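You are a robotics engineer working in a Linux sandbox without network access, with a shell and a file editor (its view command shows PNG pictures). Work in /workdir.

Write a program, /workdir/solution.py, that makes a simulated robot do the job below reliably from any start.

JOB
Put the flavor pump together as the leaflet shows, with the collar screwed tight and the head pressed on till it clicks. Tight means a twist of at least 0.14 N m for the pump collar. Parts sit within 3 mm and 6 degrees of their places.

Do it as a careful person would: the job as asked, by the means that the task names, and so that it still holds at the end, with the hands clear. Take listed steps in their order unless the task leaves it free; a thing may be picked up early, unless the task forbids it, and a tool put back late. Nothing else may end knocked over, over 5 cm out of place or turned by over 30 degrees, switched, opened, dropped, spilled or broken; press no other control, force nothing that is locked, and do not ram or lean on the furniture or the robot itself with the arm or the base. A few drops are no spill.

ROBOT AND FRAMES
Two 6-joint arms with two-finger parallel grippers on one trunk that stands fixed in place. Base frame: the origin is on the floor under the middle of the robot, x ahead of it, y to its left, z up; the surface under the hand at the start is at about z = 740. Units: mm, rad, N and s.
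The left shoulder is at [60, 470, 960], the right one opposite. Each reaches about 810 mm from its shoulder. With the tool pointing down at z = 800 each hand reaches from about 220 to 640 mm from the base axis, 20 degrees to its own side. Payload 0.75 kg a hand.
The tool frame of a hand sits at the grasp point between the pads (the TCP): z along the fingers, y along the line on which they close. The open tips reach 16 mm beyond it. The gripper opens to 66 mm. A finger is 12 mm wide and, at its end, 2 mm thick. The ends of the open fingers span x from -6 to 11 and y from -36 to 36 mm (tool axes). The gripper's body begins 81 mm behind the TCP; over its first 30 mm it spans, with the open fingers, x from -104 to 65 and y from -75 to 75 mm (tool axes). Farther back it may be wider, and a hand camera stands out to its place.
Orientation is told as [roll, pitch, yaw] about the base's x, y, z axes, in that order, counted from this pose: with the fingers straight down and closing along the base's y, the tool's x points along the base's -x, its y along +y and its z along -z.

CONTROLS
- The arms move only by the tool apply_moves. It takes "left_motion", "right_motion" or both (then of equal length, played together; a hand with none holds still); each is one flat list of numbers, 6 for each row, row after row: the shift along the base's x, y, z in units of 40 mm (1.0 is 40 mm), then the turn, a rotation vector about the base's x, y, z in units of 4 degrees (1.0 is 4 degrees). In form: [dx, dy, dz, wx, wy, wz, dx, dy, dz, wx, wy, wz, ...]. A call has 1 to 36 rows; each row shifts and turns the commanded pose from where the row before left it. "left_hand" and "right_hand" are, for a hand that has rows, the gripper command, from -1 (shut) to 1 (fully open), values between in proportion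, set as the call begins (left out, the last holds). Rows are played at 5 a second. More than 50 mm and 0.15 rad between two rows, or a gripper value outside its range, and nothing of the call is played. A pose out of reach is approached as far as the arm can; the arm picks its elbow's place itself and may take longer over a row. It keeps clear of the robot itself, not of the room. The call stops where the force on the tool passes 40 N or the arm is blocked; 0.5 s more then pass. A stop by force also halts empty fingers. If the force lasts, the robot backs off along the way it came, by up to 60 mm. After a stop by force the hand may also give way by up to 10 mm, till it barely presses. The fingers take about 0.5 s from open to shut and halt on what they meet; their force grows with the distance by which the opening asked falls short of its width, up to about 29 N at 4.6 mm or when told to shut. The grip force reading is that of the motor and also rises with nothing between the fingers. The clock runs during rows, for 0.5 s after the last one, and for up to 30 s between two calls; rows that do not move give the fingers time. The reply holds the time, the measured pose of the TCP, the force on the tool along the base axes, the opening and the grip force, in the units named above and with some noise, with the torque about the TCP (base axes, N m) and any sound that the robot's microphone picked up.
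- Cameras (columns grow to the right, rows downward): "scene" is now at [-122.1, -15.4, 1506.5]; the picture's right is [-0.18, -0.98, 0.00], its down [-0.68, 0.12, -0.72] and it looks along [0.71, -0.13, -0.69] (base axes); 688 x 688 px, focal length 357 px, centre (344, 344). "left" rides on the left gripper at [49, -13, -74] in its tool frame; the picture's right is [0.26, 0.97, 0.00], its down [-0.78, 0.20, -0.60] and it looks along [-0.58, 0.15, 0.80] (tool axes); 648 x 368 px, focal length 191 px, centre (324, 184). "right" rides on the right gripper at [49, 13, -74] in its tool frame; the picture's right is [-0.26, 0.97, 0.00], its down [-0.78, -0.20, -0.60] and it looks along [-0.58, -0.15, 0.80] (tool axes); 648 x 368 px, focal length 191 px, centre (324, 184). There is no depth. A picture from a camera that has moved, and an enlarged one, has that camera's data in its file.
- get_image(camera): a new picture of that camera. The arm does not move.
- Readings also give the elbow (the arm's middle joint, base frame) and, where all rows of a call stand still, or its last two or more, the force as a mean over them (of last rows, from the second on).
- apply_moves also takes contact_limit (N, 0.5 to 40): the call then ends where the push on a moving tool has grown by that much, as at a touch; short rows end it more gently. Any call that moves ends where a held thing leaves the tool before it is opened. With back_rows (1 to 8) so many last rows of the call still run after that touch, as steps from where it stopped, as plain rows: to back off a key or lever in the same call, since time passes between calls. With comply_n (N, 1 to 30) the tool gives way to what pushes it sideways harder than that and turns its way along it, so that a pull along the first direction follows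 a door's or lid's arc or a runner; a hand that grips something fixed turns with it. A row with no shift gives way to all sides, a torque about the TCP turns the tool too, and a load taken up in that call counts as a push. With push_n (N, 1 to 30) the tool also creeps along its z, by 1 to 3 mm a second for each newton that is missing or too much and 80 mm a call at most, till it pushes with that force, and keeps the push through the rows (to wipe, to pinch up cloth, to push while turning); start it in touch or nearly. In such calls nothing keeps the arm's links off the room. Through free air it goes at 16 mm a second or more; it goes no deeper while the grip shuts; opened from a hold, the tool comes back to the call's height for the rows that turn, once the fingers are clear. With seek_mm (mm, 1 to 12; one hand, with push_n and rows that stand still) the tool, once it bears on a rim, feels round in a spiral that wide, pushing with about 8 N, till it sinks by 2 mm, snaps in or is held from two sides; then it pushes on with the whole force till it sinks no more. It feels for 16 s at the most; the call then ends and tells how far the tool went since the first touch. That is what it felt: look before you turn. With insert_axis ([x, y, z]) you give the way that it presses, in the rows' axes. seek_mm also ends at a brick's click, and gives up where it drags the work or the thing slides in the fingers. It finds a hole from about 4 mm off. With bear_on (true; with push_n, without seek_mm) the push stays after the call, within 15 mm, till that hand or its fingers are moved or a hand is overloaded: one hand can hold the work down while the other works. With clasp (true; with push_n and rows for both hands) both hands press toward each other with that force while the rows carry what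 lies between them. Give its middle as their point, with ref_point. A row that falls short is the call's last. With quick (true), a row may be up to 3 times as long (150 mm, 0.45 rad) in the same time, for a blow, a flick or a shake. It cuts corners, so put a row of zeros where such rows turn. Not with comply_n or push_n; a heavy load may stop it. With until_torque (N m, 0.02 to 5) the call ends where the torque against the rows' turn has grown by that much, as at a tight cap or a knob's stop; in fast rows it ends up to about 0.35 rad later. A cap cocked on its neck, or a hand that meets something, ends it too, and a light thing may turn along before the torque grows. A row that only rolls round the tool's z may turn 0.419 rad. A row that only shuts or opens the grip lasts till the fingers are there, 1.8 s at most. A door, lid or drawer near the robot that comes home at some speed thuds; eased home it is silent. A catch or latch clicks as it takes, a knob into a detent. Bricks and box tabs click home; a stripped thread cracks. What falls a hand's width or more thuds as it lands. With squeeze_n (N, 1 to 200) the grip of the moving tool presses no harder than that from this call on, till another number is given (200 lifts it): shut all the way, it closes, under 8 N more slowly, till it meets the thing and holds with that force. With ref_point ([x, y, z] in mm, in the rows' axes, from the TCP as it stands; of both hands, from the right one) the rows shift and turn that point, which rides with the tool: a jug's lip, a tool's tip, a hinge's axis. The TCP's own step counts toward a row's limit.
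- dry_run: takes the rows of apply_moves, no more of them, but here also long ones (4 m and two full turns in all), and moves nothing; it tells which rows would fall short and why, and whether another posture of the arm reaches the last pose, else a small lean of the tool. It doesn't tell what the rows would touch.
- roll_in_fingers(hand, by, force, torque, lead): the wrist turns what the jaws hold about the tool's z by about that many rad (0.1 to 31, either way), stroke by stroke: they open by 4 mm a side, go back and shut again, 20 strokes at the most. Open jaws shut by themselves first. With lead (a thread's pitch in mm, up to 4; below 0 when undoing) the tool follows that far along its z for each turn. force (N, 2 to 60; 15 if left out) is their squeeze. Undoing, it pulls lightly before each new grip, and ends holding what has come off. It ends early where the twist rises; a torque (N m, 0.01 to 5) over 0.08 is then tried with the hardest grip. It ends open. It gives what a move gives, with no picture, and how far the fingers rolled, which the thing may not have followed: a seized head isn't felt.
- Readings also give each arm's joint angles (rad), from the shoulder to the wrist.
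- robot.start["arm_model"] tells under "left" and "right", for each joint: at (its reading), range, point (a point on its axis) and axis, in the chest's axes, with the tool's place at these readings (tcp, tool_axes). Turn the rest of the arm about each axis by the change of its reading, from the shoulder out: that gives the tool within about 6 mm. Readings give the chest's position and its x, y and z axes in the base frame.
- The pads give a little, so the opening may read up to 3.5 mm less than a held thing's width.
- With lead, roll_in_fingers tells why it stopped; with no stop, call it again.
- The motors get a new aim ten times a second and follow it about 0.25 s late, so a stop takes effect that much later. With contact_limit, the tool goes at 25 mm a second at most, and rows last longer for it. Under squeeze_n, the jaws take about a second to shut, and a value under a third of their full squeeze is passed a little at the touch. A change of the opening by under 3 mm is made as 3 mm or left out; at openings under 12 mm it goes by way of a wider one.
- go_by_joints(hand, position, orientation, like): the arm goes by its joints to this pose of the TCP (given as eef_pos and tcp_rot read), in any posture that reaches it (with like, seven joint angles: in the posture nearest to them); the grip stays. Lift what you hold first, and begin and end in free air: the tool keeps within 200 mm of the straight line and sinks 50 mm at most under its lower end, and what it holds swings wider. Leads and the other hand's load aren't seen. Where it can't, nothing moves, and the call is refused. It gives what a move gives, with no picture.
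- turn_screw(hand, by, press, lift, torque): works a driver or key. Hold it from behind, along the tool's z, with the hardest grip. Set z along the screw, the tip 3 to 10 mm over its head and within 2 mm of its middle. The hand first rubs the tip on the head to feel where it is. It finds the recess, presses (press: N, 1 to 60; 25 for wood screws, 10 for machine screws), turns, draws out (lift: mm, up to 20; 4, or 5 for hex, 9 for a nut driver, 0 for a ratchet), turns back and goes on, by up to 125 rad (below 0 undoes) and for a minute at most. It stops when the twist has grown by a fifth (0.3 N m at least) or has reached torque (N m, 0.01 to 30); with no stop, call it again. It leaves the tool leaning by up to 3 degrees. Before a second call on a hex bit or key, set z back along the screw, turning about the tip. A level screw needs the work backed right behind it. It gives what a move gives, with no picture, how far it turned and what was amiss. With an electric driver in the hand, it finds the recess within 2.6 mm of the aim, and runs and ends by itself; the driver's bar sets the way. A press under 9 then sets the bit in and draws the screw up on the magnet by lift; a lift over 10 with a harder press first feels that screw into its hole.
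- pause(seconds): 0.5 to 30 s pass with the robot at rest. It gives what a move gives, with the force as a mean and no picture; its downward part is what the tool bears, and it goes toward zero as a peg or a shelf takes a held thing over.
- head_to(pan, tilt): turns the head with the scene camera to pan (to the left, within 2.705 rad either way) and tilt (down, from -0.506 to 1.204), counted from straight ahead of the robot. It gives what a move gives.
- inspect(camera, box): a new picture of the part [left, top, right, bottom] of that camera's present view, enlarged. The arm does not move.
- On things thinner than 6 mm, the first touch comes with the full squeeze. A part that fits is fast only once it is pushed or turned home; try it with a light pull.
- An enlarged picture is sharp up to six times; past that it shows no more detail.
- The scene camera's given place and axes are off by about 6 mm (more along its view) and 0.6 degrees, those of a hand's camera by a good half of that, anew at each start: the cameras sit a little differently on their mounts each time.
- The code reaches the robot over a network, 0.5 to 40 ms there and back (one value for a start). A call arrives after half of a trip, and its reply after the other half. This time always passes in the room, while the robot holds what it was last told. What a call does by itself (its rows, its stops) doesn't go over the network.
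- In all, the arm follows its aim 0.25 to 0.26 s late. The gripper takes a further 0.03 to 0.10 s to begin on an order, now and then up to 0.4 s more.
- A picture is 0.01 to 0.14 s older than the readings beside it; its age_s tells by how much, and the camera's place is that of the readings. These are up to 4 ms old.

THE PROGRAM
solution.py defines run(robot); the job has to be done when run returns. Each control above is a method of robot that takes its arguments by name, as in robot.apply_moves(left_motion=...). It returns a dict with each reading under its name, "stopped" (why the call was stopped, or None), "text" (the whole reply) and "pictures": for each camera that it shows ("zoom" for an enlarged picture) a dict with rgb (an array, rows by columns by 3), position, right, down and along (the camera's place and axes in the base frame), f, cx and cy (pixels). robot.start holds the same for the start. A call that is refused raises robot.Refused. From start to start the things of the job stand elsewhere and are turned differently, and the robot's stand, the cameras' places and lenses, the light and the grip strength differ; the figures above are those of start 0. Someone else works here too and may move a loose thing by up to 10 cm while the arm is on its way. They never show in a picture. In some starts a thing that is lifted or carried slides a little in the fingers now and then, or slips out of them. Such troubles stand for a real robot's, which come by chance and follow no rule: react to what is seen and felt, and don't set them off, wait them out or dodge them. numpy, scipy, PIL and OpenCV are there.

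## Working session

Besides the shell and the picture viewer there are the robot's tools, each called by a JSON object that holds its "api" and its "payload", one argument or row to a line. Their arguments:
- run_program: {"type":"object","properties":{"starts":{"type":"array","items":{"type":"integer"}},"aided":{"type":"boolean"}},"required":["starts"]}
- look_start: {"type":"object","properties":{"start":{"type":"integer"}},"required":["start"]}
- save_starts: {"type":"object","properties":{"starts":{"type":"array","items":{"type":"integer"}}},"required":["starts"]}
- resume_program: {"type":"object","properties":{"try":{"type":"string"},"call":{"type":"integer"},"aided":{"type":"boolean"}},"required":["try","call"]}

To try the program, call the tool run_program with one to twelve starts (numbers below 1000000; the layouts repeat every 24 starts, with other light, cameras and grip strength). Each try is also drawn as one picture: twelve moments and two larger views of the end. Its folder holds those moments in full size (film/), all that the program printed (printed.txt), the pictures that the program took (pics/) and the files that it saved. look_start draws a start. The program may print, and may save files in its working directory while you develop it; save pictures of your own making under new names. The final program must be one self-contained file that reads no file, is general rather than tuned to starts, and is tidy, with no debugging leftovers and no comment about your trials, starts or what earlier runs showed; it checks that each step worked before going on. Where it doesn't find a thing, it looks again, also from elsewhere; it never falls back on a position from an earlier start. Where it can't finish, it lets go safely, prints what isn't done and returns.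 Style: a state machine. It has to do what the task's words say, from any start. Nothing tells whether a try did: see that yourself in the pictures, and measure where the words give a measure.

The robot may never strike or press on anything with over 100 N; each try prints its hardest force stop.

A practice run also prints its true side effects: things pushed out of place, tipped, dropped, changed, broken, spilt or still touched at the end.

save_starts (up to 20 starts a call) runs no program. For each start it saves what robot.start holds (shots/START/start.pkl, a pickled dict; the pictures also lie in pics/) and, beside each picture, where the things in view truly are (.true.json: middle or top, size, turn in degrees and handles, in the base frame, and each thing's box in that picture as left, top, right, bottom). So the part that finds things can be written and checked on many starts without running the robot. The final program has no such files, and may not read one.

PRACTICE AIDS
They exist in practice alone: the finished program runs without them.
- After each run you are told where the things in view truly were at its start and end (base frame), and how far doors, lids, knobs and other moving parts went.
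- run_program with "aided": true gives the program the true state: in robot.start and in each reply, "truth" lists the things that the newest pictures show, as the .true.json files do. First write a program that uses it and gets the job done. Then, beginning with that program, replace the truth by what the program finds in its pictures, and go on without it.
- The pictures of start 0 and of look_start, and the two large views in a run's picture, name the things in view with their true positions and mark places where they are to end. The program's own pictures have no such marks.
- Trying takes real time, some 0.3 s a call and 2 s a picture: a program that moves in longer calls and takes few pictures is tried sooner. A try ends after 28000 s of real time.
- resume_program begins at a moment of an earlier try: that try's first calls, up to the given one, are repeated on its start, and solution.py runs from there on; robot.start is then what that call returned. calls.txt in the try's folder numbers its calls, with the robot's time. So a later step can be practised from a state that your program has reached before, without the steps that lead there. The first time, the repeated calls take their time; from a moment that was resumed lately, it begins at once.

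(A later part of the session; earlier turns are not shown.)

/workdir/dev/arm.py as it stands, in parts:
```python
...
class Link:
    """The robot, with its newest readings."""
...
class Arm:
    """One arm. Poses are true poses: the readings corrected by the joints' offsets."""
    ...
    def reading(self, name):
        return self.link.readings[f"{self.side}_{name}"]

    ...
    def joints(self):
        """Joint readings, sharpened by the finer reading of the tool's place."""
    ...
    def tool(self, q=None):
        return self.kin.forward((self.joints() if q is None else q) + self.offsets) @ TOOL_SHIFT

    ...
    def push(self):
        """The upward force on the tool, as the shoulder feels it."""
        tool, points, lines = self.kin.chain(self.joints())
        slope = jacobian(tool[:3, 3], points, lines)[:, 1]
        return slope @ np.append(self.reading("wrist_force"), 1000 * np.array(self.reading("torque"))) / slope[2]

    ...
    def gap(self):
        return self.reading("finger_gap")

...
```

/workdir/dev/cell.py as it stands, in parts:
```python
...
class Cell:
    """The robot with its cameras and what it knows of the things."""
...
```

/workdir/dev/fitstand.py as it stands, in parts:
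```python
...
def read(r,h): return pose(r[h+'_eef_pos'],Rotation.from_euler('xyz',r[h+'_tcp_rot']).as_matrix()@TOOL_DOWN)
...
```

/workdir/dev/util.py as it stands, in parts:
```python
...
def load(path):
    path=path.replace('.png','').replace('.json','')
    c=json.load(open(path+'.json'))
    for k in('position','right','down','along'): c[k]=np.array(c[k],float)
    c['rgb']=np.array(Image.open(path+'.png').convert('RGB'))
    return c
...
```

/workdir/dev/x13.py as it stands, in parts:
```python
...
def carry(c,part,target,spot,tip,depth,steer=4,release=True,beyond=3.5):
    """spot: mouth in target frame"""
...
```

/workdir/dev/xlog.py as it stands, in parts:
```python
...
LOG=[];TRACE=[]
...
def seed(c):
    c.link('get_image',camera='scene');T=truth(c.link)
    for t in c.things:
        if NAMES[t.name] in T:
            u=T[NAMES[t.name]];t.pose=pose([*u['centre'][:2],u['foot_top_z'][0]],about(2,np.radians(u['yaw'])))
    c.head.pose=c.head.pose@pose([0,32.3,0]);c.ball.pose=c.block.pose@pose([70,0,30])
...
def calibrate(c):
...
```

```bash
cd /workdir/dev; cat eyes.py world.py cell.py
```

```text
def rigid(axes):
    u, _, vt = np.linalg.svd(axes)
    return u @ vt


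RIGHT_MOUNT = pose([48.6, 13, -74], rigid(np.array([[-0.257, 0.9664, 0], [-0.7747, -0.206, -0.5977],
                                                    [-0.5777, -0.1536, 0.8017]]).T))
MOUNTS = {"right": RIGHT_MOUNT, "left": np.diag([1, -1, 1, 1]) @ RIGHT_MOUNT @ np.diag([-1, 1, 1, 1])}


def on_table(x, y, yaw):
    return pose([x, y, TABLE], about(2, yaw))


class Camera:
    def __init__(self, link, name):
        self.link, self.name = link, name
        self.whole = Picture(link.readings["pictures"][name])

    def shoot(self, points=None, margin=1.15):
        """A new picture, enlarged round the given points of the room if there are any."""
        size = self.whole.size
        if points is not None:
            pixels = self.whole.pixels(apply(inv(self.place()), points))
            half = np.clip((np.ptp(pixels, axis=0) / size).max() * margin, 1 / 6, 1) * size / 2
            middle = np.clip((pixels.min(0) + pixels.max(0)) / 2, half, size - half)
            box = np.clip(np.round([middle - half, middle + half]), 0, size)
        if points is None or half[0] > 0.45 * size[0]:
            picture = Picture(self.link("get_image", camera=self.name)["pictures"][self.name])
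        else:
            picture = Picture(self.link("inspect", camera=self.name, box=box.ravel().tolist())["pictures"]["zoom"])
        picture.pose = self.place()
        return picture


class SceneCamera(Camera):
    def __init__(self, link):
        super().__init__(link, "scene")
        self.pose = self.whole.pose

    def place(self):
        return self.pose


class HandCamera(Camera):
    def __init__(self, link, arm):
        super().__init__(link, arm.side)
        self.arm, self.mount = arm, MOUNTS[arm.side]

    def place(self):
        return self.arm.tool() @ self.mount

    def shoot(self, points=None, margin=1.15, mask=True):
        picture = super().shoot(points, margin)
        picture.joints = self.arm.joints()
        if mask:
            Fingers(self.arm.reading("finger_gap")).block(picture, inv(self.mount))
        return picture

    def find_mount(self, pictures):
        """Finds how the camera sits on the hand from the open fingers."""
        fingers = Fingers(self.arm.reading("finger_gap"))
        nominal = MOUNTS[self.name]
        x, _, shares = fit(lambda x: [(p, fingers, inv(nominal @ nudge(x))) for p in pictures],
                           [2, 2, 3.5, 0.005, 0.005, 0.005], widths=(6, 4, 2, 1.2, 0.8))
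        self.mount = nominal @ nudge(x)
        for picture in pictures:
            fingers.block(picture, inv(self.mount))
        return np.mean(shares)


def resect(picture, tool, mount, stand):
    """True tool pose from one picture of the stand, its covariance, and how well the outline fits."""
    def frame(x):
        return inv(tool @ nudge(x) @ mount) @ stand

    guesses = [np.array([0, 0, 0, a, b, c]) for a in (-0.05, 0, 0.05) for b in (-0.06, 0, 0.06) for c in (-0.05, 0, 0.05)]
    results = []
    for _, index, shift in sweep(picture, [picture.outline(STAND, frame(x))[1:] for x in guesses], 25)[:3]:
        start = guesses[index].copy()
        start[:3] = -mount[:3, :3] @ np.append(shift, 0) * apply(frame(start), [0, 0, 30])[2] / picture.f
        results.append(fit(lambda x: [(picture, STAND, frame(x))], [15] * 3 + [0.08] * 3, start, (4, 3, 2, 1.2, 0.8, 0.8)))
        if results[-1][2][0] > 0.7:
            break
    x, info, shares = max(results, key=lambda r: r[2][0])
    return tool @ nudge(x), np.linalg.inv(info), shares[0]


def find_offsets(arms, views, stand):
    """Joint offsets of both arms and the stand's pose, from tool poses seen relative to the stand."""
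    spread = np.array([0.025, 0.015, 0.015, 0.06, 0.06, 0.06] * 2 + [15, 15, 0.03])

    def misses(z):
        x = z * spread
        found = [z]
        for arm, joints, seen, covariance in views:
            k = 6 * arms.index(arm)
            tool = arm.kin.forward(joints + x[k:k + 6]) @ TOOL_SHIFT
            error = inv(stand @ pose([x[12], x[13], 0], about(2, x[14])) @ seen) @ tool
            noise = covariance + np.diag([0.8 ** 2] * 3 + [0.004 ** 2] * 3)
            found.append(np.linalg.solve(np.linalg.cholesky(noise), between(np.eye(4), error)))
        return np.concatenate(found)

    result = least_squares(misses, np.zeros(15), loss="soft_l1", f_scale=2.0)
    x = result.x * spread
    for k, arm in enumerate(arms):
        arm.offsets = x[6 * k:6 * k + 6]
    return stand @ pose([x[12], x[13], 0], about(2, x[14])), np.abs(result.fun[15:]).reshape(-1, 6).max(1)
def lattice(corners, step):
    """Points through the hull of some corners, about step apart."""
    corners = np.array(corners, float)
    t = np.linspace(0, 1, 40)[:, None, None, None]
    points = (corners[:, None] * t + corners[None] * (1 - t)).reshape(-1, 3)
    return np.vstack([corners, points[np.unique(np.round(points / step), axis=0, return_index=True)[1]]])


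def box(xs, ys, zs):
    return [(x, y, z) for x in xs for y in ys for z in zs]


HAND_BOXES = [box((30, 68), (-32, 32), (-62, -105)), box((-35, 35), (-75, 75), (-81, -111)),
              box((-104, 38), (-40, 40), (-105, -200))]
HAND_POINTS = np.vstack([lattice(b, 22) for b in HAND_BOXES])
FINGER_POINTS = np.vstack([lattice(Fingers.HULLS[0], 7), lattice(Fingers.HULLS[1], 14)])
HAND = Shape([Loft([(10, -81), (10, 17)], core=(18, 52)), Loft([(20, -230), (20, -62)], core=(66, 55), at=(-18, 0, 0))])


def hand_points(gap):
    return np.vstack([*Fingers(gap).spread(FINGER_POINTS), HAND_POINTS])


class Thing:
    """A thing of the job. Its pose is in the room or, while it is held, in its holder's tool frame."""

    def __init__(self, name, shape, grips=(), symmetry=0.0, likeness=0.5):
        self.name, self.shape, self.grips, self.symmetry, self.likeness = name, shape, grips, symmetry, likeness
        self.pose, self.holder, self.pivot = None, None, np.eye(4)

    def place(self):
        return self.pose if self.holder is None else self.holder.tool() @ self.pose

    def skin(self):
        return apply(self.place(), self.shape.skin)


class Grip:
    """The fingers close on width at height on a part's axis, which crosses the pads at depth along them."""

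    def __init__(self, height, width, depth):
        self.height, self.width, self.depth = height, width, depth

    def tool(self, spin, tilt):
        return pose(UP * self.height, tool_axes(spin, tilt)) @ pose([-1.0, 0, -self.depth])


def clearance(points, obstacles):
    """Each point's distance from the table, the leaflet behind the work and the obstacles."""
    room = np.minimum(points[:, 2] - TABLE, 720 + 0.25 * (points[:, 2] - TABLE) - points[:, 0])
    for shape, place in obstacles:
        near = np.linalg.norm(points - apply(place, shape.middle), axis=1) < shape.radius + 40
        if near.any():
            room[near] = np.minimum(room[near], shape.distance(apply(inv(place), points[near])))
    return np.minimum(room, 40)


def strain(arm, q):
    """How badly a posture suits fine work; infinite where the arm can't take it."""
    if q is None or (q < arm.kin.limits[:, 0] + 0.1).any() or (q > arm.kin.limits[:, 1] - 0.1).any() or q[2] < 0.5:
        return np.inf
    return (max(0.8 - q[2], 0) / 0.2) ** 2 + (max(0.5 - abs(q[4]), 0) / 0.15) ** 2 + (q[3] / 1.3) ** 4 + (q[5] / 2.0) ** 4


def route(arm, goal, points, obstacles, margin=18.0):
    """Joint postures to goal that keep the hand's points clear: straight if it can be, else over the top."""
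    start = arm.joints()

    def room(q):
        return clearance(apply(arm.tool(q), points), obstacles).min()

    def raised(q, height):
        up = arm.solve(shifted(arm.tool(q), UP * min(height, 60)), q)
        up, left = (q, height) if up is None or up[2] < 0.4 else (up, max(height - 60, 0))
        return [up, up - [0, left / 600, 0, 0, 0, 0]]

    def spaced(corners):
        for a, b in zip(corners, corners[1:]):
            count = int(np.abs(b - a).max() / 0.04) + 1
            yield from (a + (b - a) * (k + 1) / count for k in range(count))

    ends = [(arm.tool(q)[:3, 3], room(q)) for q in (start, goal)]
    best, most = None, -np.inf
    for first, last in ((0, 0), (40, 0), (0, 40), (40, 40), (90, 30), (30, 90), (90, 90), (160, 60), (60, 160), (170, 170), (260, 260)):
        path = list(spaced([start, *raised(start, first), *raised(goal, last)[::-1], goal]))
        spare = np.inf
        for q in path:
            place = arm.tool(q)[:3, 3]
            need = min(margin, *(have - 2 + 0.25 * np.hypot(*(place - end)[:2]) for end, have in ends))
            spare = min(spare, room(q) - need)
            if spare < min(most, 0):
                break
        if spare >= 0:
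            return path
        if spare > most:
            best, most = path, spare
    return best if most > -margin / 2 else None


class Plan:
    """One way to carry a part: the tool's pose in the part's frame, and the part's twist at its goal."""

    def __init__(self, cost, arm, grip, take, twist):
        self.cost, self.arm, self.grip, self.take, self.twist = cost, arm, grip, take, pose([0, 0, 0], about(2, twist))


def grip_costs(arm, part, place, grip, tilt, spins, obstacles, rise):
    """Cost of holding the part at place from each spin round its axis."""
    points = hand_points(min(grip.width + 14, 66))
    grace = 7 * np.clip((points[:, 2] + 30) / 40, 0, 1)
    costs = np.full(len(spins), np.inf)
    for k, spin in enumerate(spins):
        local = grip.tool(spin, tilt)
        tool = place @ local
        cost = strain(arm, arm.solve(tool))
        if cost < 30:
            cost = max(cost, strain(arm, arm.solve(shifted(tool, UP * rise))))
        if cost < 30 and part.shape.distance(apply(local, points)).min() > 1.5:
            room = min((clearance(apply(shifted(tool, UP * up), points), obstacles) + grace).min() for up in (0, 20, 40))
            if room > 5:
                costs[k] = cost + (max(16 - room, 0) / 4) ** 2
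    return costs


def plan_carry(arm, part, start, goal, obstacles):
    spins = np.radians(np.arange(-180, 180, 10))
    apart = np.abs(wrap(spins[:, None] - spins, part.symmetry)) if part.symmetry else np.zeros((len(spins),) * 2)
    best = None
    for rank, grip in enumerate(part.grips):
        for tilt in np.radians(np.arange(15, 75, 5)):
            base = rank + (tilt / 0.6) ** 2
            if best is not None and base > best.cost:
                break
            leave = grip_costs(arm, part, goal, grip, tilt, spins, obstacles, 50)
            if np.isfinite(leave).any():
                take = grip_costs(arm, part, start, grip, tilt, spins, obstacles, 50)
                total = np.where(apart < 0.01, base + take[:, None] + leave, np.inf)
                i, j = np.unravel_index(total.argmin(), total.shape)
                if total[i, j] < (np.inf if best is None else best.cost):
                    best = Plan(total[i, j], arm, grip, grip.tool(spins[i], tilt), spins[j] - spins[i])
    return best
class Setback(Exception):
    """A step didn't come off."""


class Cell:
    """The robot with its cameras and what it knows of the things."""

    def __init__(self, robot):
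        self.link = Link(robot)
        self.arms = [Arm(self.link, "left"), Arm(self.link, "right")]
        self.cameras = {arm: HandCamera(self.link, arm) for arm in self.arms}
        self.scene = SceneCamera(self.link)
        self.stand = Thing("stand", STAND, symmetry=2 * np.pi)
        self.block = Thing("block", BLOCK, symmetry=np.pi)
        self.jar = Thing("jar", JAR, [Grip(97, 36, 7)], np.pi / 2, 0.3)
        self.barrel = Thing("barrel", BARREL, [Grip(105.5, 25, 11)], likeness=0.35)
        self.ball = Thing("ball", BALL, [Grip(6, 12, 14.5)], likeness=0.3)
        self.spring = Thing("spring", SPRING, [Grip(30, 17.6, 6)], likeness=0.2)
        self.plunger = Thing("plunger", PLUNGER, [Grip(52, 10, 5), Grip(64, 10, 5)])
        self.collar = Thing("collar", COLLAR, [Grip(22, 45, 4)])
        self.ring = Thing("ring", RING, [Grip(9, 22, 11)])
        self.cup = Thing("cup", CUP, [Grip(40, 46, 4)])
        self.head = Thing("head", HEAD, [Grip(24, 34, 4)], 2 * np.pi)
        self.things = [self.stand, self.block, self.jar, self.barrel, self.ball, self.spring, self.plunger,
                       self.collar, self.ring, self.cup, self.head]

    def other(self, arm):
        return self.arms[1 - self.arms.index(arm)]

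    def obstacles(self, *without):
        return [(t.shape, t.pose) for t in self.things if t.pose is not None and t.holder is None and t not in without]

    def travel(self, arm, tool, speed=1.0):
        goal = arm.solve(tool)
        points = np.vstack([hand_points(arm.gap())] + [apply(t.pose, t.shape.skin) for t in self.things if t.holder is arm])
        path = None if goal is None else route(arm, goal, points, self.obstacles() + [(HAND, self.other(arm).tool())])
        if path is None or not arm.follow(path, speed):
            raise Setback(f"the {arm.side} arm found no free way")

    def rest(self, arm):
        side = np.sign(arm.kin.shoulder[1])
        tool = pose([370, 400 * side, 1030], tool_axes(-0.2 * side, 0.25))
        if np.linalg.norm(arm.tool()[:3, 3] - tool[:3, 3]) > 50:
            self.travel(arm, tool)

    def shoot(self, arm, points, margin=1.15):
        """A picture from a hand, with what the other hand hides masked out."""
        for a in self.arms:
            a.park()
        picture = self.cameras[arm].shoot(points, margin)
        picture.arm, picture.tools = arm, {a: a.tool() for a in self.arms}
        other = self.other(arm)
        frame = inv(picture.pose) @ picture.tools[other]
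        if frame[2, 3] > 70:
            Fingers(other.gap()).block(picture, frame, 2.5)
        return picture

    def frames(self, picture, view, things, poses):
        for thing, place in zip(things, poses):
            if thing.holder is None:
                yield view @ place
            elif thing.holder is picture.arm:
                yield inv(self.cameras[picture.arm].mount) @ place
            else:
                yield view @ picture.tools[thing.holder] @ place

    def refine(self, pictures, spreads, lead, tag=""):
        """Fits things to pictures, in the frame of the arm lead. spreads: each thing's doubt round its pivot.

        Returns for each thing its fitted pose and how well its outline fits.
        """
        things = list(spreads)
        rest = [t for t in self.things if t.pose is not None and t not in things and not t.shape.clear]
        doubts = [[0.25] * 3 + [0.0015] * 3 if p.arm is lead else [1.5] * 3 + [0.005] * 3 for p in pictures]
        spread = np.concatenate(list(spreads.values()) + doubts)
        fixed = [list(zip([t.shape for t in rest], self.frames(p, inv(p.pose), rest, [t.pose for t in rest]))) for p in pictures]

        def poses(x):
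            return [t.pose @ t.pivot @ nudge(x[6 * k:6 * k + 6]) @ inv(t.pivot) for k, t in enumerate(things)]

        def sightings(x):
            found, places = [], poses(x)
            for k, picture in enumerate(pictures, len(things)):
                frames = list(self.frames(picture, inv(picture.pose @ nudge(x[6 * k:6 * k + 6])), things, places))
                for thing, frame in zip(things, frames):
                    screens = [(t.shape, f) for t, f in zip(things, frames) if t is not thing and not t.shape.clear]
                    found.append((picture, thing.shape, frame, screens + fixed[k - len(things)]))
            return found

        results = [fit(sightings, spread, start, (5, 3, 2, 1.3, 1.0)) for start in (catch(sightings, spread), None)]
        x, _, shares = max(results, key=lambda r: np.nan_to_num(r[2]).sum())
        SHOW(tag, sightings(x), shares, x[:6 * len(things)])
        shares = shares.reshape(len(pictures), len(things))
        return {t: (p, np.nansum(s) / max(np.isfinite(s).sum(), 1)) for t, p, s in zip(things, poses(x), shares.T)}

    def watch(self, arm, target, busy):
        """Sets a hand up to look at the point target from the side, clear of the other hand's pose busy."""
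        towards = target - arm.kin.shoulder
        points, obstacles = hand_points(66), self.obstacles() + [(HAND, shifted(busy, UP * up)) for up in (0, 60)]
        options = []
        for swing in np.radians([0, -15, 15, -30, 30, -45, 45]):
            for distance in (190, 220, 250, 290):
                heading = np.arctan2(towards[1], towards[0]) + swing
                tool = pose(np.zeros(3), tool_axes(heading, 0.6))
                eye = target - distance * (about(2, heading) @ about(1, 0.52))[:, 0]
                tool = shifted(tool, eye - apply(tool, self.cameras[arm].mount[:3, 3]))
                room = clearance(apply(tool, points), obstacles).min()
                across = np.cos(heading - np.arctan2(busy[1, 2], busy[0, 2]))
                cost = 0.3 * strain(arm, arm.solve(tool)) + (max(40 - room, 0) / 8) ** 2 + distance / 60 + 6 * across ** 2
                options.append((cost if room > 18 else np.inf, len(options), tool))
        cost, _, tool = min(options)
        if not np.isfinite(cost):
            return False
        if arm.gap() < 60:
            arm.grip(66)
        if np.linalg.norm(arm.tool()[:3, 3] - tool[:3, 3]) > 25:
            self.travel(arm, tool)
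        return True

    def study(self, part, arm, tools, spread):
        """Looks at a part from the given tool poses and takes its pose from these pictures."""
        pictures = []
        for tool in tools:
            self.travel(arm, tool)
            pictures.append(self.shoot(arm, part.skin(), 1.2 + 2.5 * spread[0] / part.shape.radius))
            place, share = self.refine(pictures, {part: spread}, arm, "study " + part.name)[part]
            if share < part.likeness:
                raise Setback(f"the {part.name} isn't where it was")
            part.pose = place

    def pick(self, part, plan):
        arm, grip = plan.arm, plan.grip
        if arm.gap() < 60:
            arm.grip(66)
        part.pivot = pose(part.shape.middle)
        tool = part.pose @ plan.take
        back = -unit(tool[:3, 2] * [1, 1, 0])
        over = part.skin()[:, 2].max() + 20 - tool[2, 3]
        views = [shifted(tool, UP * (over + 35) + back * 35), shifted(tool, UP * over + back * 10)]
        self.study(part, arm, views, [4, 4, 2, 0.01, 0.01, 0.06 if part.symmetry else 1e-6])
        part.pose[:3, :3] = about(2, np.arctan2(part.pose[1, 0], part.pose[0, 0]))
        tool, point = part.pose @ plan.take, np.array([1.0, 0, grip.depth])
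        arm.grip(min(grip.width + 14, 66))
        arm.settle(shifted(tool, UP * over), point, 1.5, 3)
        arm.slide(shifted(tool, UP * 6))
        arm.settle(shifted(tool, UP * 6), point, 0.7, 1.5)
        left = arm.sink(tool, point, steer=6)
        before = arm.miss(tool, point)
        gap = arm.grip(0)
        part.pose = inv(arm.tool()) @ part.pose
        part.pose[1, 3] -= apply(part.pose, UP * grip.height)[1]
        part.holder, part.pivot = arm, pose(UP * grip.height, about(2, np.arctan2(-plan.take[0, 1], plan.take[1, 1])))
        SAY("pick", part.name, "left", left, before[:3], "gap", gap, arm.reading("grasp_force"), arm.miss(tool, point)[:3])
        arm.slide(shifted(tool, UP * 45))

    def align(self, part, target, mouth, tip, goal, pictures=None):
        """Finds the held part and the target together, by the part's own hand and the other one."""
        arm = part.holder
        ends = np.vstack([apply(target.pose, np.array(box((-20, 20), (-20, 20), (mouth - 22, mouth)))),
                          apply(part.place(), np.array(box((-14, 14), (-14, 14), (tip, tip + 20))))])
        pictures = [self.shoot(a, ends, 1.1) for a in (arm, self.other(arm))]
        target.pivot = pose(UP * mouth)
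        found = self.refine(pictures, {part: [1.5, 0.4, 1.5, 0.01, 0.04, 0.02], target: [1.5, 1.5, 1.5, 0.01, 0.01, 0.005]}, arm, "align " + part.name)
        part.pose, target.pose = found[part][0], found[target][0]
```

```bash
cd /workdir/dev; cat xlog.py x13.py build.py dbg.py plot.py mont.py
```

```text
import pickle,time
np.set_printoptions(precision=2,suppress=True,linewidth=160)
LOG=[];TRACE=[]
def dump(**kw):
    pickle.dump(dict(log=LOG,trace=TRACE,**kw),open('log.pkl','wb'))
def keep(tag,pic,**kw):
    LOG.append(dict(tag=tag,rgb=pic.rgb,f=pic.f,centre=pic.centre,pose=pic.pose,blocked=np.packbits(pic.blocked),**kw))
def TP(p,yaw,tilt): return pose(p,tool_axes(np.radians(yaw),np.radians(tilt)))
def truth(link):
    link.T=getattr(link,'T',{})
    link.T.update({t['name']:t for t in link.readings.get('truth',[])});return link.T
def boxpts(c,r,z0,z1): return np.array([[c[0]+a*r,c[1]+b*r,z] for a in(-1,1) for b in(-1,1) for z in(z0,z1)])
def goto(arm,T,settle=True,**kw):
    q=arm.solve(T);assert q is not None,('unreachable',T[:3,3])
    q0=arm.joints()
    arm.follow([q0+(q-q0)*t for t in np.linspace(0,1,9)[1:]])
    if settle: return arm.settle(T,**kw)
def SAY(*a): print(*[round(float(v),2) if isinstance(v,(float,np.floating)) else v for v in a])
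NSHOW=[0]
def overlay(pic,items,text=''):
    im=(255*(pic.rgb/255.)**0.7).astype(np.uint8);im[pic.blocked>0]=im[pic.blocked>0]*0.8+np.array([0,0,40])
    for k,it in enumerate(items):
        for u in pic.outline(*it)[1]: cv2.circle(im,tuple(int(round(v*8)) for v in u),7,[(0,255,0),(255,0,255),(0,200,255)][k%3],-1,cv2.LINE_AA,3)
    if pic.size[1]<400: im=im[::-1,::-1].copy()
    cv2.putText(im,text,(4,18),0,0.6,(255,255,0),2,cv2.LINE_AA);return im
def put(im,tag):
    import os;os.makedirs('v',exist_ok=True);cv2.imwrite('v/%03d_%s.jpg'%(NSHOW[0],tag.replace(' ','_')),im[...,::-1]);NSHOW[0]+=1
def SHOW(tag,sights,shares,x):
    pics=[]
    for s in sights:
        if s[0] not in pics: pics.append(s[0])
    for p in pics:
        if hasattr(p,'shown'): continue
        p.shown=1;idx=[i for i,s in enumerate(sights) if s[0] is p]
        keep(tag,p,n=NSHOW[0],frames=[sights[i][2] for i in idx])
        put(overlay(p,[sights[i][1:] for i in idx],'%d %s %s'%(NSHOW[0],tag,shares[idx])),tag)
    x=x.reshape(-1,6)*[1,1,1,57.3,57.3,57.3]
    print(' ',NSHOW[0]-1,tag,shares,*np.round(x,1))
def snap(c,arm,pts,tag,things=(),margin=1.1):
    p=c.shoot(arm,pts,margin);fr=list(c.frames(p,inv(p.pose),things,[t.pose for t in things]));keep(tag,p,n=NSHOW[0],frames=fr)
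    put(overlay(p,[(t.shape,f) for t,f in zip(things,fr)],'%d %s'%(NSHOW[0],tag)),tag);return p
NAMES=dict(stand='pump stand',block='drying block',jar='square pump jar',barrel='pump barrel',ball='valve ball',spring='return spring',plunger='pump plunger',collar='pump collar',ring='dose ring',cup='dosing cup',head='pump head')
def seed(c):
    c.link('get_image',camera='scene');T=truth(c.link)
    for t in c.things:
        if NAMES[t.name] in T:
            u=T[NAMES[t.name]];t.pose=pose([*u['centre'][:2],u['foot_top_z'][0]],about(2,np.radians(u['yaw'])))
    c.head.pose=c.head.pose@pose([0,32.3,0]);c.ball.pose=c.block.pose@pose([70,0,30])
def tell(c,*things):
    c.link('get_image',camera='scene');T={t['name']:t for t in c.link.readings['truth']}
    print('   truth',*[(t.name,)+tuple(T[NAMES[t.name]][k] for k in('centre','foot_top_z','yaw','tilt')) for t in things if NAMES[t.name] in T])
def calibrate(c):
    views=[];stand=c.stand.pose;arms=c.arms
    for arm in arms:
        cam=c.cameras[arm]
        d=stand[:2,3]-arm.kin.shoulder[:2];h=np.degrees(np.arctan2(d[1],d[0]))
        pics=[]
        for dy,tilt,back,z in[(0,22,60,925),(40,30,70,925),(-35,32,80,925),(5,40,150,935)]:
            a=np.radians(h+dy)
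            goto(arm,TP([*(stand[:2,3]-back*np.array([np.cos(a),np.sin(a)])),z],h+dy,tilt),settle=False)
            pics.append(cam.shoot(mask=False))
        c.rest(arm)
        sh=cam.find_mount(pics);out=[]
        for p in pics:
            tool,cov,share=resect(p,arm.tool(p.joints),cam.mount,stand);out.append(share)
            if share>0.5:
                views.append((arm,p.joints,inv(stand)@tool,cov))
                stand,res=find_offsets(arms,views,stand)
    print('cal',np.array(out),stand[:2,3]-c.stand.pose[:2,3],res)
    D=stand@inv(c.stand.pose)
    for t in c.things: t.pose=D@t.pose
def upright(m): return pose(m[:3,3],about(2,np.arctan2(m[1,0],m[0,0])))
def carry(c,part,target,spot,tip,depth,steer=4,release=True,beyond=3.5):
    """spot: mouth in target frame"""
    mouth=lambda:upright(target.pose@pose(spot))
    plans=[p for a in c.arms for p in [plan_carry(a,part,part.pose,mouth()@pose(-UP*(tip+depth)),c.obstacles(part))] if p]
    plan=min(plans,key=lambda p:p.cost);arm=plan.arm;other=c.other(arm)
    print('==',part.name,arm.side,'cost %.1f tilt %.0f'%(plan.cost,np.degrees(np.arccos(-plan.take[2,2]))),'t',c.link.readings['clock'])
    c.rest(other)
    c.pick(part,plan)
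    snap(c,arm,part.skin(),'held',[part],1.3)
    tool=lambda up:mouth()@plan.twist@pose(UP*(up-tip))@inv(part.pose)
    point=lambda:apply(part.pose,UP*tip)
    c.watch(other,mouth()[:3,3],tool(0))
    hover=max(14,tip+14 if part is c.collar else 0)
    c.travel(arm,tool(hover+15));arm.settle(tool(hover),point(),1.5,3)
    snap(c,other,np.vstack([part.skin(),arm.tool()[:3,3]+[[0,0,30]]]),'side',[part],1.2)
    c.align(part,target,spot[2],min(tip,0),None)
    ok=arm.settle(tool(3),point(),0.5,1.0);n=len(TRACE)
    c.align(part,target,spot[2],min(tip,0),None)
    ok=arm.settle(tool(3),point(),0.5,1.0);n=len(TRACE)
    left=arm.sink(tool(-depth),point(),steer=3+steer,force=beyond)
    SAY('sunk',ok,'left',left,arm.reading('wrist_force'),'gap',arm.gap())
    snap(c,other,np.vstack([part.skin(),arm.tool()[:3,3]+[[0,0,30]]]),'down',[part,target],1.2)
    if release:
        part.pose=part.place();part.holder=None
        arm.grip(min(plan.grip.width+16,66));arm.slide(shifted(arm.tool(),UP*25-arm.tool()[:3,2]*15))
        tell(c,part,target,c.stand)
    return plan
def run(robot):
    c=Cell(robot)
    try:
        for a in c.arms: goto(a,TP([370,400*np.sign(a.kin.shoulder[1]),1030],-12*np.sign(a.kin.shoulder[1]),15),settle=False)
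        seed(c);calibrate(c)
        carry(c,c.jar,c.stand,[0,42.5,30],0,25)
        c.jar.pose=c.stand.pose@pose([0,42.5,8])
        carry(c,c.barrel,c.jar,[0,0,105],0,97)
        c.barrel.pose=c.jar.pose@pose(UP*11)
        carry(c,c.ball,c.barrel,[0,0,110],0,1)
        c.ball.pose=c.barrel.pose@pose(UP*35)
        carry(c,c.spring,c.barrel,[0,0,110],0,16)
        c.spring.pose=c.barrel.pose@pose(UP*50)
        carry(c,c.plunger,c.barrel,[0,0,110],0,30)
    finally: dump()
import sys,re
parts=sys.argv[1:]
head='import numpy as np\nimport cv2\nfrom itertools import combinations\nfrom scipy.optimize import least_squares\nfrom scipy.spatial.transform import Rotation\n\n'
out=head
for p in parts:
    s=open('/workdir/dev/'+p+'.py').read()
    s=re.sub(r'^(import numpy as np|import cv2|from itertools import combinations|from scipy.spatial.transform import Rotation)\n','',s,flags=re.M)
    out+=s.strip('\n')+'\n\n\n'
open('/workdir/solution.py','w').write(out.rstrip('\n')+'\n')
import sys,os,pickle,glob,json
import numpy as np,cv2
from PIL import Image
from itertools import combinations
from scipy.optimize import least_squares
np.set_printoptions(precision=2,suppress=True,linewidth=170)
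for _m in('kin','vis','arm','shapes','eyes','world','cell'): exec(open(f'/workdir/dev/{_m}.py').read())
def save(im,p='/tmp/m.png'): Image.fromarray(im).save(p)
def topic(e):
    p=Picture(dict(rgb=e['rgb'],f=e['f'],cx=e['centre'][0]+.5,cy=e['centre'][1]+.5,position=e['pose'][:3,3],right=e['pose'][:3,0],down=e['pose'][:3,1],along=e['pose'][:3,2]))
    p.blocked=np.unpackbits(e['blocked'])[:p.blocked.size].reshape(p.blocked.shape);return p
def draw(pic,items=(),scale=1,gamma=0.7,text=None,stretch=False,mask=True,flip=False):
    im=pic.rgb/255.
    if stretch:
        lo,hi=np.percentile(im,[stretch,99.7]);im=np.clip((im-lo)/(hi-lo),0,1)
    im=(255*im**gamma).astype(np.uint8)
    if mask: im[pic.blocked>0]=im[pic.blocked>0]*0.7+np.array([0,0,60])
    im=cv2.resize(im,None,fx=scale,fy=scale,interpolation=cv2.INTER_CUBIC)
    for it in items:
        shape,frame=it[:2];col=it[2] if len(it)>2 else (0,255,0)
        _,px,_=pic.outline(shape,frame)
        for u in (px+0.5)*scale-0.5: cv2.circle(im,tuple(int(round(v*8)) for v in u),5,col,-1,cv2.LINE_AA,3)
    if flip: im=im[::-1,::-1].copy()
    if text: cv2.putText(im,text,(4,16),cv2.FONT_HERSHEY_SIMPLEX,0.5,(255,255,0),1,cv2.LINE_AA)
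    return im
def grid(ims,cols,w=None,out='/tmp/m.png'):
    w=w or ims[0].shape[1]
    ims=[cv2.resize(i,(w,int(i.shape[0]*w/i.shape[1])),interpolation=cv2.INTER_AREA) for i in ims]
    rows=[ims[i:i+cols] for i in range(0,len(ims),cols)]
    W=np.zeros((sum(max(i.shape[0] for i in r) for r in rows),cols*w,3),np.uint8);y=0
    for r in rows:
        for j,i in enumerate(r): W[y:y+i.shape[0],j*w:(j+1)*w]=i
        y+=max(i.shape[0] for i in r)
    save(W,out)
def loadlog(run): return pickle.load(open(f'/workdir/runs/{run}/log.pkl','rb'))
from scipy.spatial import cKDTree
def fitshape(pics,build,par,widths=(10,6,4,2.5,1.5,1,1),cam=(.4,.4,.4,.002,.002,.002)):
    """par: name->(value,sigma); build(values)->(shape,world frame)"""
    names=list(par);x0=np.r_[[par[n][0] for n in names],np.zeros(6*len(pics))];sp=np.r_[[par[n][1] for n in names],np.tile(cam,len(pics))];N=len(names)
    def sight(z,k):
        x=x0+z*sp;s,F=build(dict(zip(names,x)));return s,inv(pics[k].pose@nudge(x[N+6*k:N+6*k+6]))@F
    z=np.zeros(len(x0))
    for w in widths:
        blocks=[]
        for k,p in enumerate(pics):
            _,px,nr=p.outline(*sight(z,k));S=np.zeros((len(px),len(z)))
            for j in list(range(N))+list(range(N+6*k,N+6*k+6)):
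                e=np.zeros(len(z));e[j]=1e-3;_,p2,_=p.outline(*sight(z+e,k));d,i=cKDTree(p2).query(px)
                S[:,j]=np.where(d<0.3,((p2[i]-px)*nr).sum(1)/1e-3,0)
            blocks.append((S,*p.steps_across(px,nr,int(3*w+2))))
        step=np.zeros(len(z))
        for _ in range(6):
            info,pull,sh=np.eye(len(z)),-z.copy(),[]
            for S,o,wt in blocks:
                near=wt*np.exp(-.5*((o-(S@step)[:,None])/w)**2);sh.append(near.max(1).mean())
                near=near/(near.sum(1,keepdims=True)+.15)/(4*w*w);info+=(S.T*near.sum(1))@S;pull+=S.T@(near*o).sum(1)
            step=np.linalg.solve(info,pull)
        z=z+step
    x=x0+z*sp;sd=np.sqrt(np.diag(np.linalg.inv(info)))*sp
    print(' '.join(f'{n}={v:.2f}({s:.2f})' for n,v,s in zip(names,x,sd)),np.array(sh))
    return [sight(z,k) for k in range(len(pics))]
def crop(im,pic,s,F,scale,m=25):
    _,px,_=pic.outline(s,F);a=np.maximum((px.min(0)-m)*scale,0).astype(int);b=((px.max(0)+m)*scale).astype(int)
    c=im[a[1]:b[1],a[0]:b[0]][::-1,::-1];h,w=c.shape[:2];n=max(h,w);o=np.zeros((n,n,3),np.uint8);o[:h,:w]=c;return o
import numpy as np,cv2
COL=[(200,0,0),(0,140,0),(0,0,220),(200,120,0),(160,0,160),(0,150,150),(0,0,0)]
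def plot(series,title='',w=420,h=260,dots=True):
    im=np.full((h,w,3),255,np.uint8)
    X=np.concatenate([s[0] for s in series]);Y=np.concatenate([s[1] for s in series])
    x0,x1,y0,y1=X.min(),X.max(),Y.min(),Y.max();x1+=1e-9;y1+=1e-9
    P=lambda x,y:(int(40+(x-x0)/(x1-x0)*(w-50)),int(h-20-(y-y0)/(y1-y0)*(h-40)))
    for lo,hi,ax in((x0,x1,0),(y0,y1,1)):
        st=10**np.floor(np.log10((hi-lo)/2.5));st*=[m for m in(1,2,5,10) if (hi-lo)/st/m<9][0]
        for v in np.arange(np.ceil(lo/st),hi/st)*st:
            a,b=(P(v,y0),P(v,y1)) if ax==0 else (P(x0,v),P(x1,v))
            cv2.line(im,a,b,(150,150,150) if abs(v)<1e-9 else (225,225,225));cv2.putText(im,'%g'%round(v,6),(a[0]-8,h-6) if ax==0 else (2,a[1]+4),0,0.35,(0,0,0))
    for k,(x,y) in enumerate(series):
        p=[P(a,b) for a,b in zip(x,y)];cv2.polylines(im,[np.array(p)],False,COL[k%7],1,cv2.LINE_AA)
        if dots:
            for a in p: cv2.circle(im,a,1,COL[k%7],-1)
    cv2.putText(im,title,(45,13),0,0.45,(0,0,0));return im
import sys,glob,os
from PIL import Image,ImageDraw
def mont(files,cols,w,out='/tmp/m.png',gamma=None):
    ims=[Image.open(f).convert('RGB') for f in files]
    ims=[im.resize((w,int(im.height*w/im.width)),Image.LANCZOS) for im in ims]
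    if gamma: ims=[im.point(lambda v:255*(v/255)**gamma) for im in ims]
    rows=[ims[i:i+cols] for i in range(0,len(ims),cols)]
    H=sum(max(i.height for i in r) for r in rows)
    W=Image.new('RGB',(cols*w,H));y=0;k=0
    for r in rows:
        for j,im in enumerate(r):
            W.paste(im,(j*w,y));ImageDraw.Draw(W).text((j*w+3,y+3),os.path.basename(files[k]),fill=(255,255,0));k+=1
        y+=max(i.height for i in r)
    W.save(out)
if __name__=='__main__':
    g=float(os.environ['G']) if 'G' in os.environ else None
    mont(sys.argv[3:],int(sys.argv[1]),int(sys.argv[2]),os.environ.get('O','/tmp/m.png'),g)
```

View /workdir/start0/pics/000_scene.png

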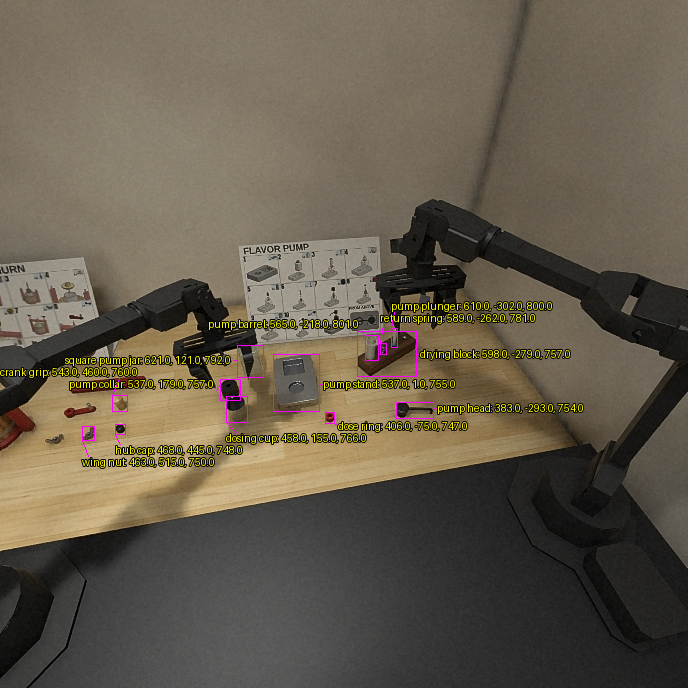

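```bash
cd /workdir; cat runs/014_start0/printed.txt | tail -40; python3 - <<'E'
import pickle,numpy as np
np.set_printoptions(precision=1,suppress=True,linewidth=170)
d=pickle.load(open('runs/014_start0/log.pkl','rb'))
for i,t in enumerate(d['trace']): 
    if i<22 or i>len(d['trace'])-26: print(i,np.array(t))
E
```

```text
cal [0.8  0.81 0.81 0.8 ] [-0.55 -5.46] [0.56 0.36 0.59 0.91 0.78 0.73 0.59 1.16]
== jar left cost 1.4 tilt 40 t 64.5
  0 study jar [0.52] [ 2.   2.9 -0.2 -0.1  0.2 -0.4]
  1 study jar [0.47 0.47] [-1.7 -1.   1.2  0.3  0.6 -1.4]
pick jar left 4.35 [-1.75 -0.45 -4.35] gap 35.0 29.0 [-1.43 -0.53 -4.56]
  5 align jar [0.43 0.46 0.56 0.67] [0.5 0.3 1.4 0.5 0.6 0.2] [-0.1  0.7 -0.7  0.4 -0.1 -0.3]
  7 align jar [0.4  0.49 0.67 0.67] [-0.3  0.3  0.  -0.2 -0.1 -0.3] [-0.3 -0.2  0.3  0.1  0.1 -0.1]
sunk True left 4.98 [-4.0, 4.8, 6.3] gap 35.0
   truth ('jar', [579.0, 2.0, 800.0], [748.0, 853.0], -89.0, 0) ('stand', [537.0, 1.0, 755.0], [740.0, 770.0], -89.0, 0) ('stand', [537.0, 1.0, 755.0], [740.0, 770.0], -89.0, 0)
== barrel right cost 4.4 tilt 40 t 150.0
  9 study barrel [0.65] [-0.8 -1.1  2.1  0.4 -0.1  0. ]
  10 study barrel [0.66 0.62] [ 0.1 -0.1  0.3  0.1 -0.   0. ]
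pick barrel left -1.34 [ 0.34 -0.44  1.34] gap 31.0 28.8 [ 0.36 -1.76  0.84]
  14 align barrel [0.6  0.39 0.65 0.57] [ 2.1  0.2  0.5 -0.8  1.1  0. ] [ 1.2  0.4 -0.7  0.   0.3  0. ]
Traceback (most recent call last):
  File "solution.py", line 1168, in run
    carry(c,c.barrel,c.jar,[0,0,105],0,97)
    ~~~~~^^^^^^^^^^^^^^^^^^^^^^^^^^^^^^^^^
  File "solution.py", line 1150, in carry
    ok=arm.settle(tool(3),point(),0.5,1.0);n=len(TRACE)
  File "solution.py", line 587, in settle
    if not self.jog(miss * [gain, gain, 0.85, 0.4, 0.4, 0.4], point, resting):
           ~~~~~~~~^^^^^^^^^^^^^^^^^^^^^^^^^^^^^^^^^^^^^^^^^^^^^^^^^^^^^^^^^^
  File "solution.py", line 575, in jog
    return self.play([aim, aim], **options)
           ~~~~~~~~~^^^^^^^^^^^^^^^^^^^^^^^
  File "solution.py", line 511, in play
    reply = self.link("apply_moves", **{f"{self.side}_motion": rows.ravel().tolist()}, **options)
  File "solution.py", line 440, in __call__
    reply = getattr(self.robot, control)(**arguments)
Refused: row 1 steps farther than a row can; nothing moved
0 [  0.   10.4  -5.8  -3.9  -0.9   0.  -23.7  -7.  -40.    1. ]
1 [  0.    2.7  -1.9  -3.6   0.5   1.    2.5  -0.3 -40.    1. ]
2 [  0.   -0.7   0.6  -2.2  -0.4   1.    1.8   1.2 -40.    1. ]
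3 [  0.   -0.9   0.2  -2.1   0.4   0.  -19.2   1.2 -40.    1. ]
4 [  0.   -0.9   0.2  -2.1   0.3   0.  -18.6   1.2 -40.    1. ]
5 [  0.   -0.9   0.5  -2.   -0.1   0.  -18.5   1.2 -40.    1. ]
6 [  0.   -0.8   0.1  -1.1  -0.3   0.  -17.9   1.2 -40.    1. ]
7 [  0.   -0.3   0.6  -1.5   0.1   0.  -17.2   1.2 -40.    1. ]
8 [  0.    1.1   0.1   1.5   0.1   0.  -18.1   1.2 -40.    1. ]
9 [  0.    0.4  -1.4   1.4  -0.5   0.  -17.    1.2 -40.    1. ]
10 [  0.   -0.5  -0.7  -1.   -0.5   0.  -16.2   1.2 -40.    1. ]
11 [  0.    0.4   1.   -1.4  -0.7   0.  -16.1   1.2 -40.    1. ]
12 [  0.    0.5   1.4  -1.6   0.    0.  -16.7   1.2 -40.    1. ]
13 [  0.    0.6   1.5  -1.8  -0.2   0.  -15.8   1.2 -40.    1. ]
14 [  0.    0.3  -1.9   1.9   0.6   1.    4.7   1.2 -40.    1. ]
15 [  0.   -0.   -0.8   1.8   1.    1.    2.3   2.  -40.    1. ]
16 [  0.   -0.3  -0.7  -3.3  -2.5  -1.  -31.    2.  -34.1   1. ]
17 [  0.   -0.6   0.5  -1.9   0.1   1.   -0.6   0.2 -34.1   1. ]
18 [  0.   -1.    0.6  -2.2   0.9   1.    0.8   0.6 -34.1   1. ]
19 [  0.   -0.4  -0.4   0.4   0.4   1.   -0.5  -0.2 -34.1   1. ]
20 [ 1.  -0.4 -0.4 -5.6  0.4  1.  -0.5 -2.6  1.6  0.8]
21 [ 1.  -0.3 -0.5 -5.3  1.2  1.   2.6  1.  -0.3  1.1]
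71 [  0.   -0.2  -0.   -1.6  -0.7   0.  -14.    3.9 -40.    0.8]
72 [  0.    2.3   2.2   4.1  -0.    1.    4.7   3.9 -40.    0.8]
73 [  0.   -0.6  -2.5  -1.7  -1.9  -1.  -30.2   3.9 -40.    0.8]
74 [  0.   -1.    0.3  -0.6   1.3   1.    0.    3.9 -40.    0.8]
75 [  0.    0.3   1.6   0.3  -0.9   0.  -13.6   3.9 -40.    0.8]
76 [  0.    0.7  -1.8  -0.9  -0.9   0.  -13.7   3.9 -40.    0.8]
77 [  0.    0.   -0.9  -1.1  -0.7   0.  -13.1   3.9 -40.    0.8]
78 [  0.   -0.7   0.7  -0.8  -1.3   0.  -12.8   3.9 -40.    0.8]
79 [  0.   -0.8   0.9  -0.8   0.1   0.  -12.5   3.9 -40.    0.8]
80 [  0.   -0.9   0.7  -1.1   0.2   0.  -12.6   3.9 -40.    0.8]
81 [  0.   -0.9   0.3  -1.4  -0.1   0.  -12.    3.9 -40.    0.8]
82 [  0.   -0.9   0.2  -1.7   0.8   0.  -11.6   3.9 -40.    0.8]
83 [  0.   -0.4   0.2  -1.2  -0.7   1.    2.6   3.9 -40.    0.8]
84 [ 1.  -0.4  0.2 -7.2 -0.7  1.   2.6 -2.1 -0.9 -0.3]
85 [ 1.  -0.1 -0.1 -5.4  1.2  1.   2.  -1.2 -1.   1.4]
86 [ 1.   0.2 -0.3 -2.3  0.4  1.  -0.6 -2.2  0.2  0.7]
87 [ 1.   0.5 -0.2 -0.9  0.9  1.   1.3 -0.8 -0.2  1.2]
88 [ 1.   0.3 -0.4  1.3  0.9  1.  -1.6 -1.4  0.4  1.1]
89 [  0.    1.9  -4.   -9.1   0.4   1.   15.8   3.9 -40.    1. ]
90 [  0.   -2.3   0.3  -9.2   0.2   1.    7.6   6.3 -40.    1. ]
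91 [  0.   -0.9  -2.   -4.6  -0.1   1.   14.5  11.7 -40.    1. ]
92 [  0.   -0.8   0.9   1.2  -1.4   1.    3.7   6.  -40.    1. ]
93 [  0.   -2.3  -0.3 -15.5   0.1   0.  -20.7   6.  -40.    1. ]
94 [  0.    3.9   1.6  10.2  -0.    1.    9.2   8.  -40.    1. ]
95 [  0.   -3.8  -2.6 -20.7  -2.7  -1.  -40.4   8.  -39.2   1. ]
```

```bash
cd /workdir; ls runs/014_start0; tail -12 runs/014_start0/calls.txt | cut -c1-400; python3 - <<'E'
import pickle,numpy as np
np.set_printoptions(precision=1,suppress=True,linewidth=170)
d=pickle.load(open('runs/014_start0/log.pkl','rb'))
for i,t in enumerate(d['trace']): 
    if 20<=i<68: print(i,np.array(t))
E
```

```text
calls.txt
film
film.png
log.pkl
pics
printed.txt
solution.py
v
149 216.8 s apply_moves
150 217.8 s apply_moves
151 218.8 s apply_moves
152 219.8 s apply_moves
153 220.7 s apply_moves
154 221.6 s apply_moves
155 222.6 s apply_moves
156 222.6 s inspect
157 222.6 s inspect
158 222.6 s inspect
159 224.2 s apply_moves
160 225.1 s apply_moves
20 [ 1.  -0.4 -0.4 -5.6  0.4  1.  -0.5 -2.6  1.6  0.8]
21 [ 1.  -0.3 -0.5 -5.3  1.2  1.   2.6  1.  -0.3  1.1]
22 [ 1.  -0.4 -0.6 -4.4  2.2  1.   4.6 -0.6  0.3  2.5]
23 [ 1.  -1.2 -0.5 -4.2  2.6  1.   7.7  0.   0.   2.8]
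24 [ 1.  -1.7 -0.5 -4.4  4.5  1.   9.8 -0.4  1.3  4.9]
25 [  0.    2.    0.6  -8.1  -2.6   1.   -7.8  -0.2 -34.1   1. ]
26 [  0.   -0.1  -0.3  -2.2  -1.3   1.   -9.5  -6.4 -34.1   1. ]
27 [  0.   -1.7  -0.4 -17.2  -2.4   0.  -23.3  -6.4 -34.1   1. ]
28 [  0.   -1.1  -2.7  -0.9  -1.    1.   -9.1  -8.  -34.1   1.1]
29 [  0.   -0.1  -1.7   1.5  -2.3   0.  -22.9  -8.  -34.1   1. ]
30 [  0.   -0.2   0.    0.9  -2.7  -1.  -37.1  -8.  -35.    1.1]
31 [  0.    0.1   1.2   1.1  -1.2  -0.  -20.9  -8.  -35.    1. ]
32 [  0.    2.1   0.1   2.4  -2.7  -1.  -38.7  -8.  -36.3   1. ]
33 [  0.    1.4   0.7   2.2  -2.4  -1.  -40.8  -8.  -38.1   1. ]
34 [  0.    1.1  -0.4   2.   -3.5  -1.  -43.2  -8.  -40.3   1. ]
35 [  0.    1.3  -0.4   1.7  -2.8  -1.  -45.6  -8.  -42.5   1. ]
36 [  0.   -0.9  -0.7   0.9  -3.4  -1.  -48.7  -8.  -45.2   1. ]
37 [  0.   -1.1  -0.1   0.2  -2.   -0.  -27.6  -8.  -45.2   1. ]
38 [  0.   -0.5  -0.5   1.1  -1.8  -0.  -27.   -8.  -45.2   1. ]
39 [  0.    1.   -1.7   2.   -2.9  -1.  -46.6  -8.  -45.2   1. ]
40 [  0.   -0.    0.2  -0.5  -3.5  -1.  -47.   -8.  -45.2   1. ]
41 [  0.   -1.4   1.5  -1.6  -1.5   0.  -26.1  -8.  -45.2   1. ]
42 [  0.    1.   -0.5   0.9  -2.4  -1.  -46.5  -8.  -45.2   1. ]
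43 [  0.   -0.    0.    0.3  -1.7  -0.  -27.2  -8.  -45.2   1. ]
44 [  1.   -0.    0.  -27.7  -1.7  -0.  -27.2   3.3  -2.2  -2.1]
45 [  1.   -0.4   0.4 -28.1  -0.8   1.   -9.5  -1.5   0.9  -0.4]
46 [  1.   -1.    0.4 -26.1  -0.1   1.   -7.5   1.1   0.6   0. ]
47 [  1.   -0.   -1.5 -22.6  -1.2   1.   -8.6  -2.    2.5  -0.8]
48 [  1.   -0.1  -0.3 -21.4  -1.2   1.   -8.3  -1.1  -0.1  -0.9]
49 [  1.   -1.4  -0.3 -21.   -2.    1.   -6.1  -2.3   1.3  -1.5]
50 [  1.   -0.9  -0.3 -18.3  -0.9   1.   -7.3   0.1   0.2  -0.7]
51 [  1.   -0.2  -0.3 -17.   -0.1   1.   -4.9  -0.4   0.   -0.1]
52 [  1.    0.   -0.9 -15.2  -1.3   1.   -0.1   0.7   0.1  -1.3]
53 [ 1.   0.3 -2.2 -8.5 -1.   1.  -4.8 -1.5  1.6 -0.6]
54 [ 1.   0.  -1.  -7.5  0.1  1.  -0.9  1.5  0.1  0. ]
55 [ 1.  -0.  -1.  -4.7  0.9  1.  -0.5 -0.9  1.5  1.4]
56 [ 1.  -1.3 -1.  -4.7  3.4  1.   3.8 -2.3  2.7  4.3]
57 [ 1.  -1.5  0.  -5.   4.9  1.   8.8 -4.   4.8  6.3]
58 [  0.    6.3   9.2  -1.3  -0.7   0.  -20.   -7.  -40.    0.8]
59 [  0.    3.3   0.6  -2.2  -0.8   0.  -19.2  -7.  -40.    0.8]
60 [  0.   -1.6   1.5  -3.4  -0.2   0.  -19.4  -7.  -40.    0.8]
61 [  0.   -0.8  -0.3  -4.1   0.8   1.   -0.2  -2.2 -40.    0.8]
62 [  0.    1.5   0.8   0.2  -0.1   1.    3.3   2.2 -40.    0.8]
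63 [  0.    1.2  -0.2  -0.7  -1.2   0.  -14.7   2.2 -40.    0.8]
64 [  0.    1.   -0.3  -1.1  -1.3   0.  -14.3   2.2 -40.    0.8]
65 [  0.    0.7  -1.   -1.1  -1.3   0.  -14.    2.2 -40.    0.8]
66 [  0.   -0.9  -0.6  -2.7  -1.7   0.  -14.    2.2 -40.    0.8]
67 [  0.   -2.1  -0.6  -3.5   0.    0.  -14.    2.2 -40.    0.8]
```

```bash
cd /workdir/dev; cat >> xlog.py <<'E'
PLAYS=[];NCALL=[0]
_call=Link.__call__
def _logged(self,control,**kw):
    NCALL[0]+=1
    r=_call(self,control,**kw);self.text=r.get('text','');self.last=r
    return r
Link.__call__=_logged
_play=Arm.play
def _played(self,aims,**kw):
    ok=_play(self,aims,**kw)
    PLAYS.append(dict(n=NCALL[0],side=self.side,rows=len(aims),aim=self.aim.copy(),q=self.joints(),tool=self.tool(),text=self.link.text,force=self.reading('wrist_force'),torque=self.reading('torque'),gap=self.gap(),t=self.link.readings['clock'],push=self.push(),kw=kw,trace=len(TRACE)))
    return ok
Arm.play=_played
def dump(**kw):
    pickle.dump(dict(log=LOG,trace=TRACE,plays=PLAYS,**kw),open('log.pkl','wb'))
def checkpoint(c,name,**extra):
    s=dict(n=NCALL[0],readings=c.link.readings,arms=[{k:getattr(a,k) for k in('offsets','lag','sag','way','aim')} for a in c.arms],mounts=[c.cameras[a].mount for a in c.arms],
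           things=[(t.pose,None if t.holder is None else c.arms.index(t.holder),t.pivot) for t in c.things],scene=c.scene.pose,extra=extra)
    pickle.dump(s,open('ck_%s.pkl'%name,'wb'));print('checkpoint',name,'call',NCALL[0],'t',c.link.readings['clock'])
def restore(robot,path):
    s=pickle.load(open(path,'rb'));new=dict(robot.start);robot.start={**s['readings'],**{k:v for k,v in new.items() if k!='pictures'}}
    robot.start['pictures']=pickle.load(open(path.rsplit('/',1)[0]+'/start.pkl','rb'))['pictures']
    c=Cell(robot);NCALL[0]=s['n'];pickle.dump(robot.start,open('start.pkl','wb'))
    for a,d,m in zip(c.arms,s['arms'],s['mounts']):
        a.__dict__.update(d);c.cameras[a].mount=m
    for t,(p,h,v) in zip(c.things,s['things']): t.pose,t.holder,t.pivot=p,None if h is None else c.arms[h],v
    c.scene.pose=s['scene'];c.extra=s['extra']
    return c
def begin(robot):
    pickle.dump(dict(robot.start),open('start.pkl','wb'));return Cell(robot)
E
python3 - <<'E'
import re
s=open('x13.py').read()
s=s.replace("c=Cell(robot)","c=begin(robot)").replace("seed(c);calibrate(c)","seed(c);calibrate(c);checkpoint(c,'cal')").replace("        carry(c,c.barrel","        checkpoint(c,'jar')\n        carry(c,c.barrel")
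open('x13.py','w').write(s)
E
python3 build.py kin vis arm shapes eyes world cell xlog x13
```

```text
(no output)
```

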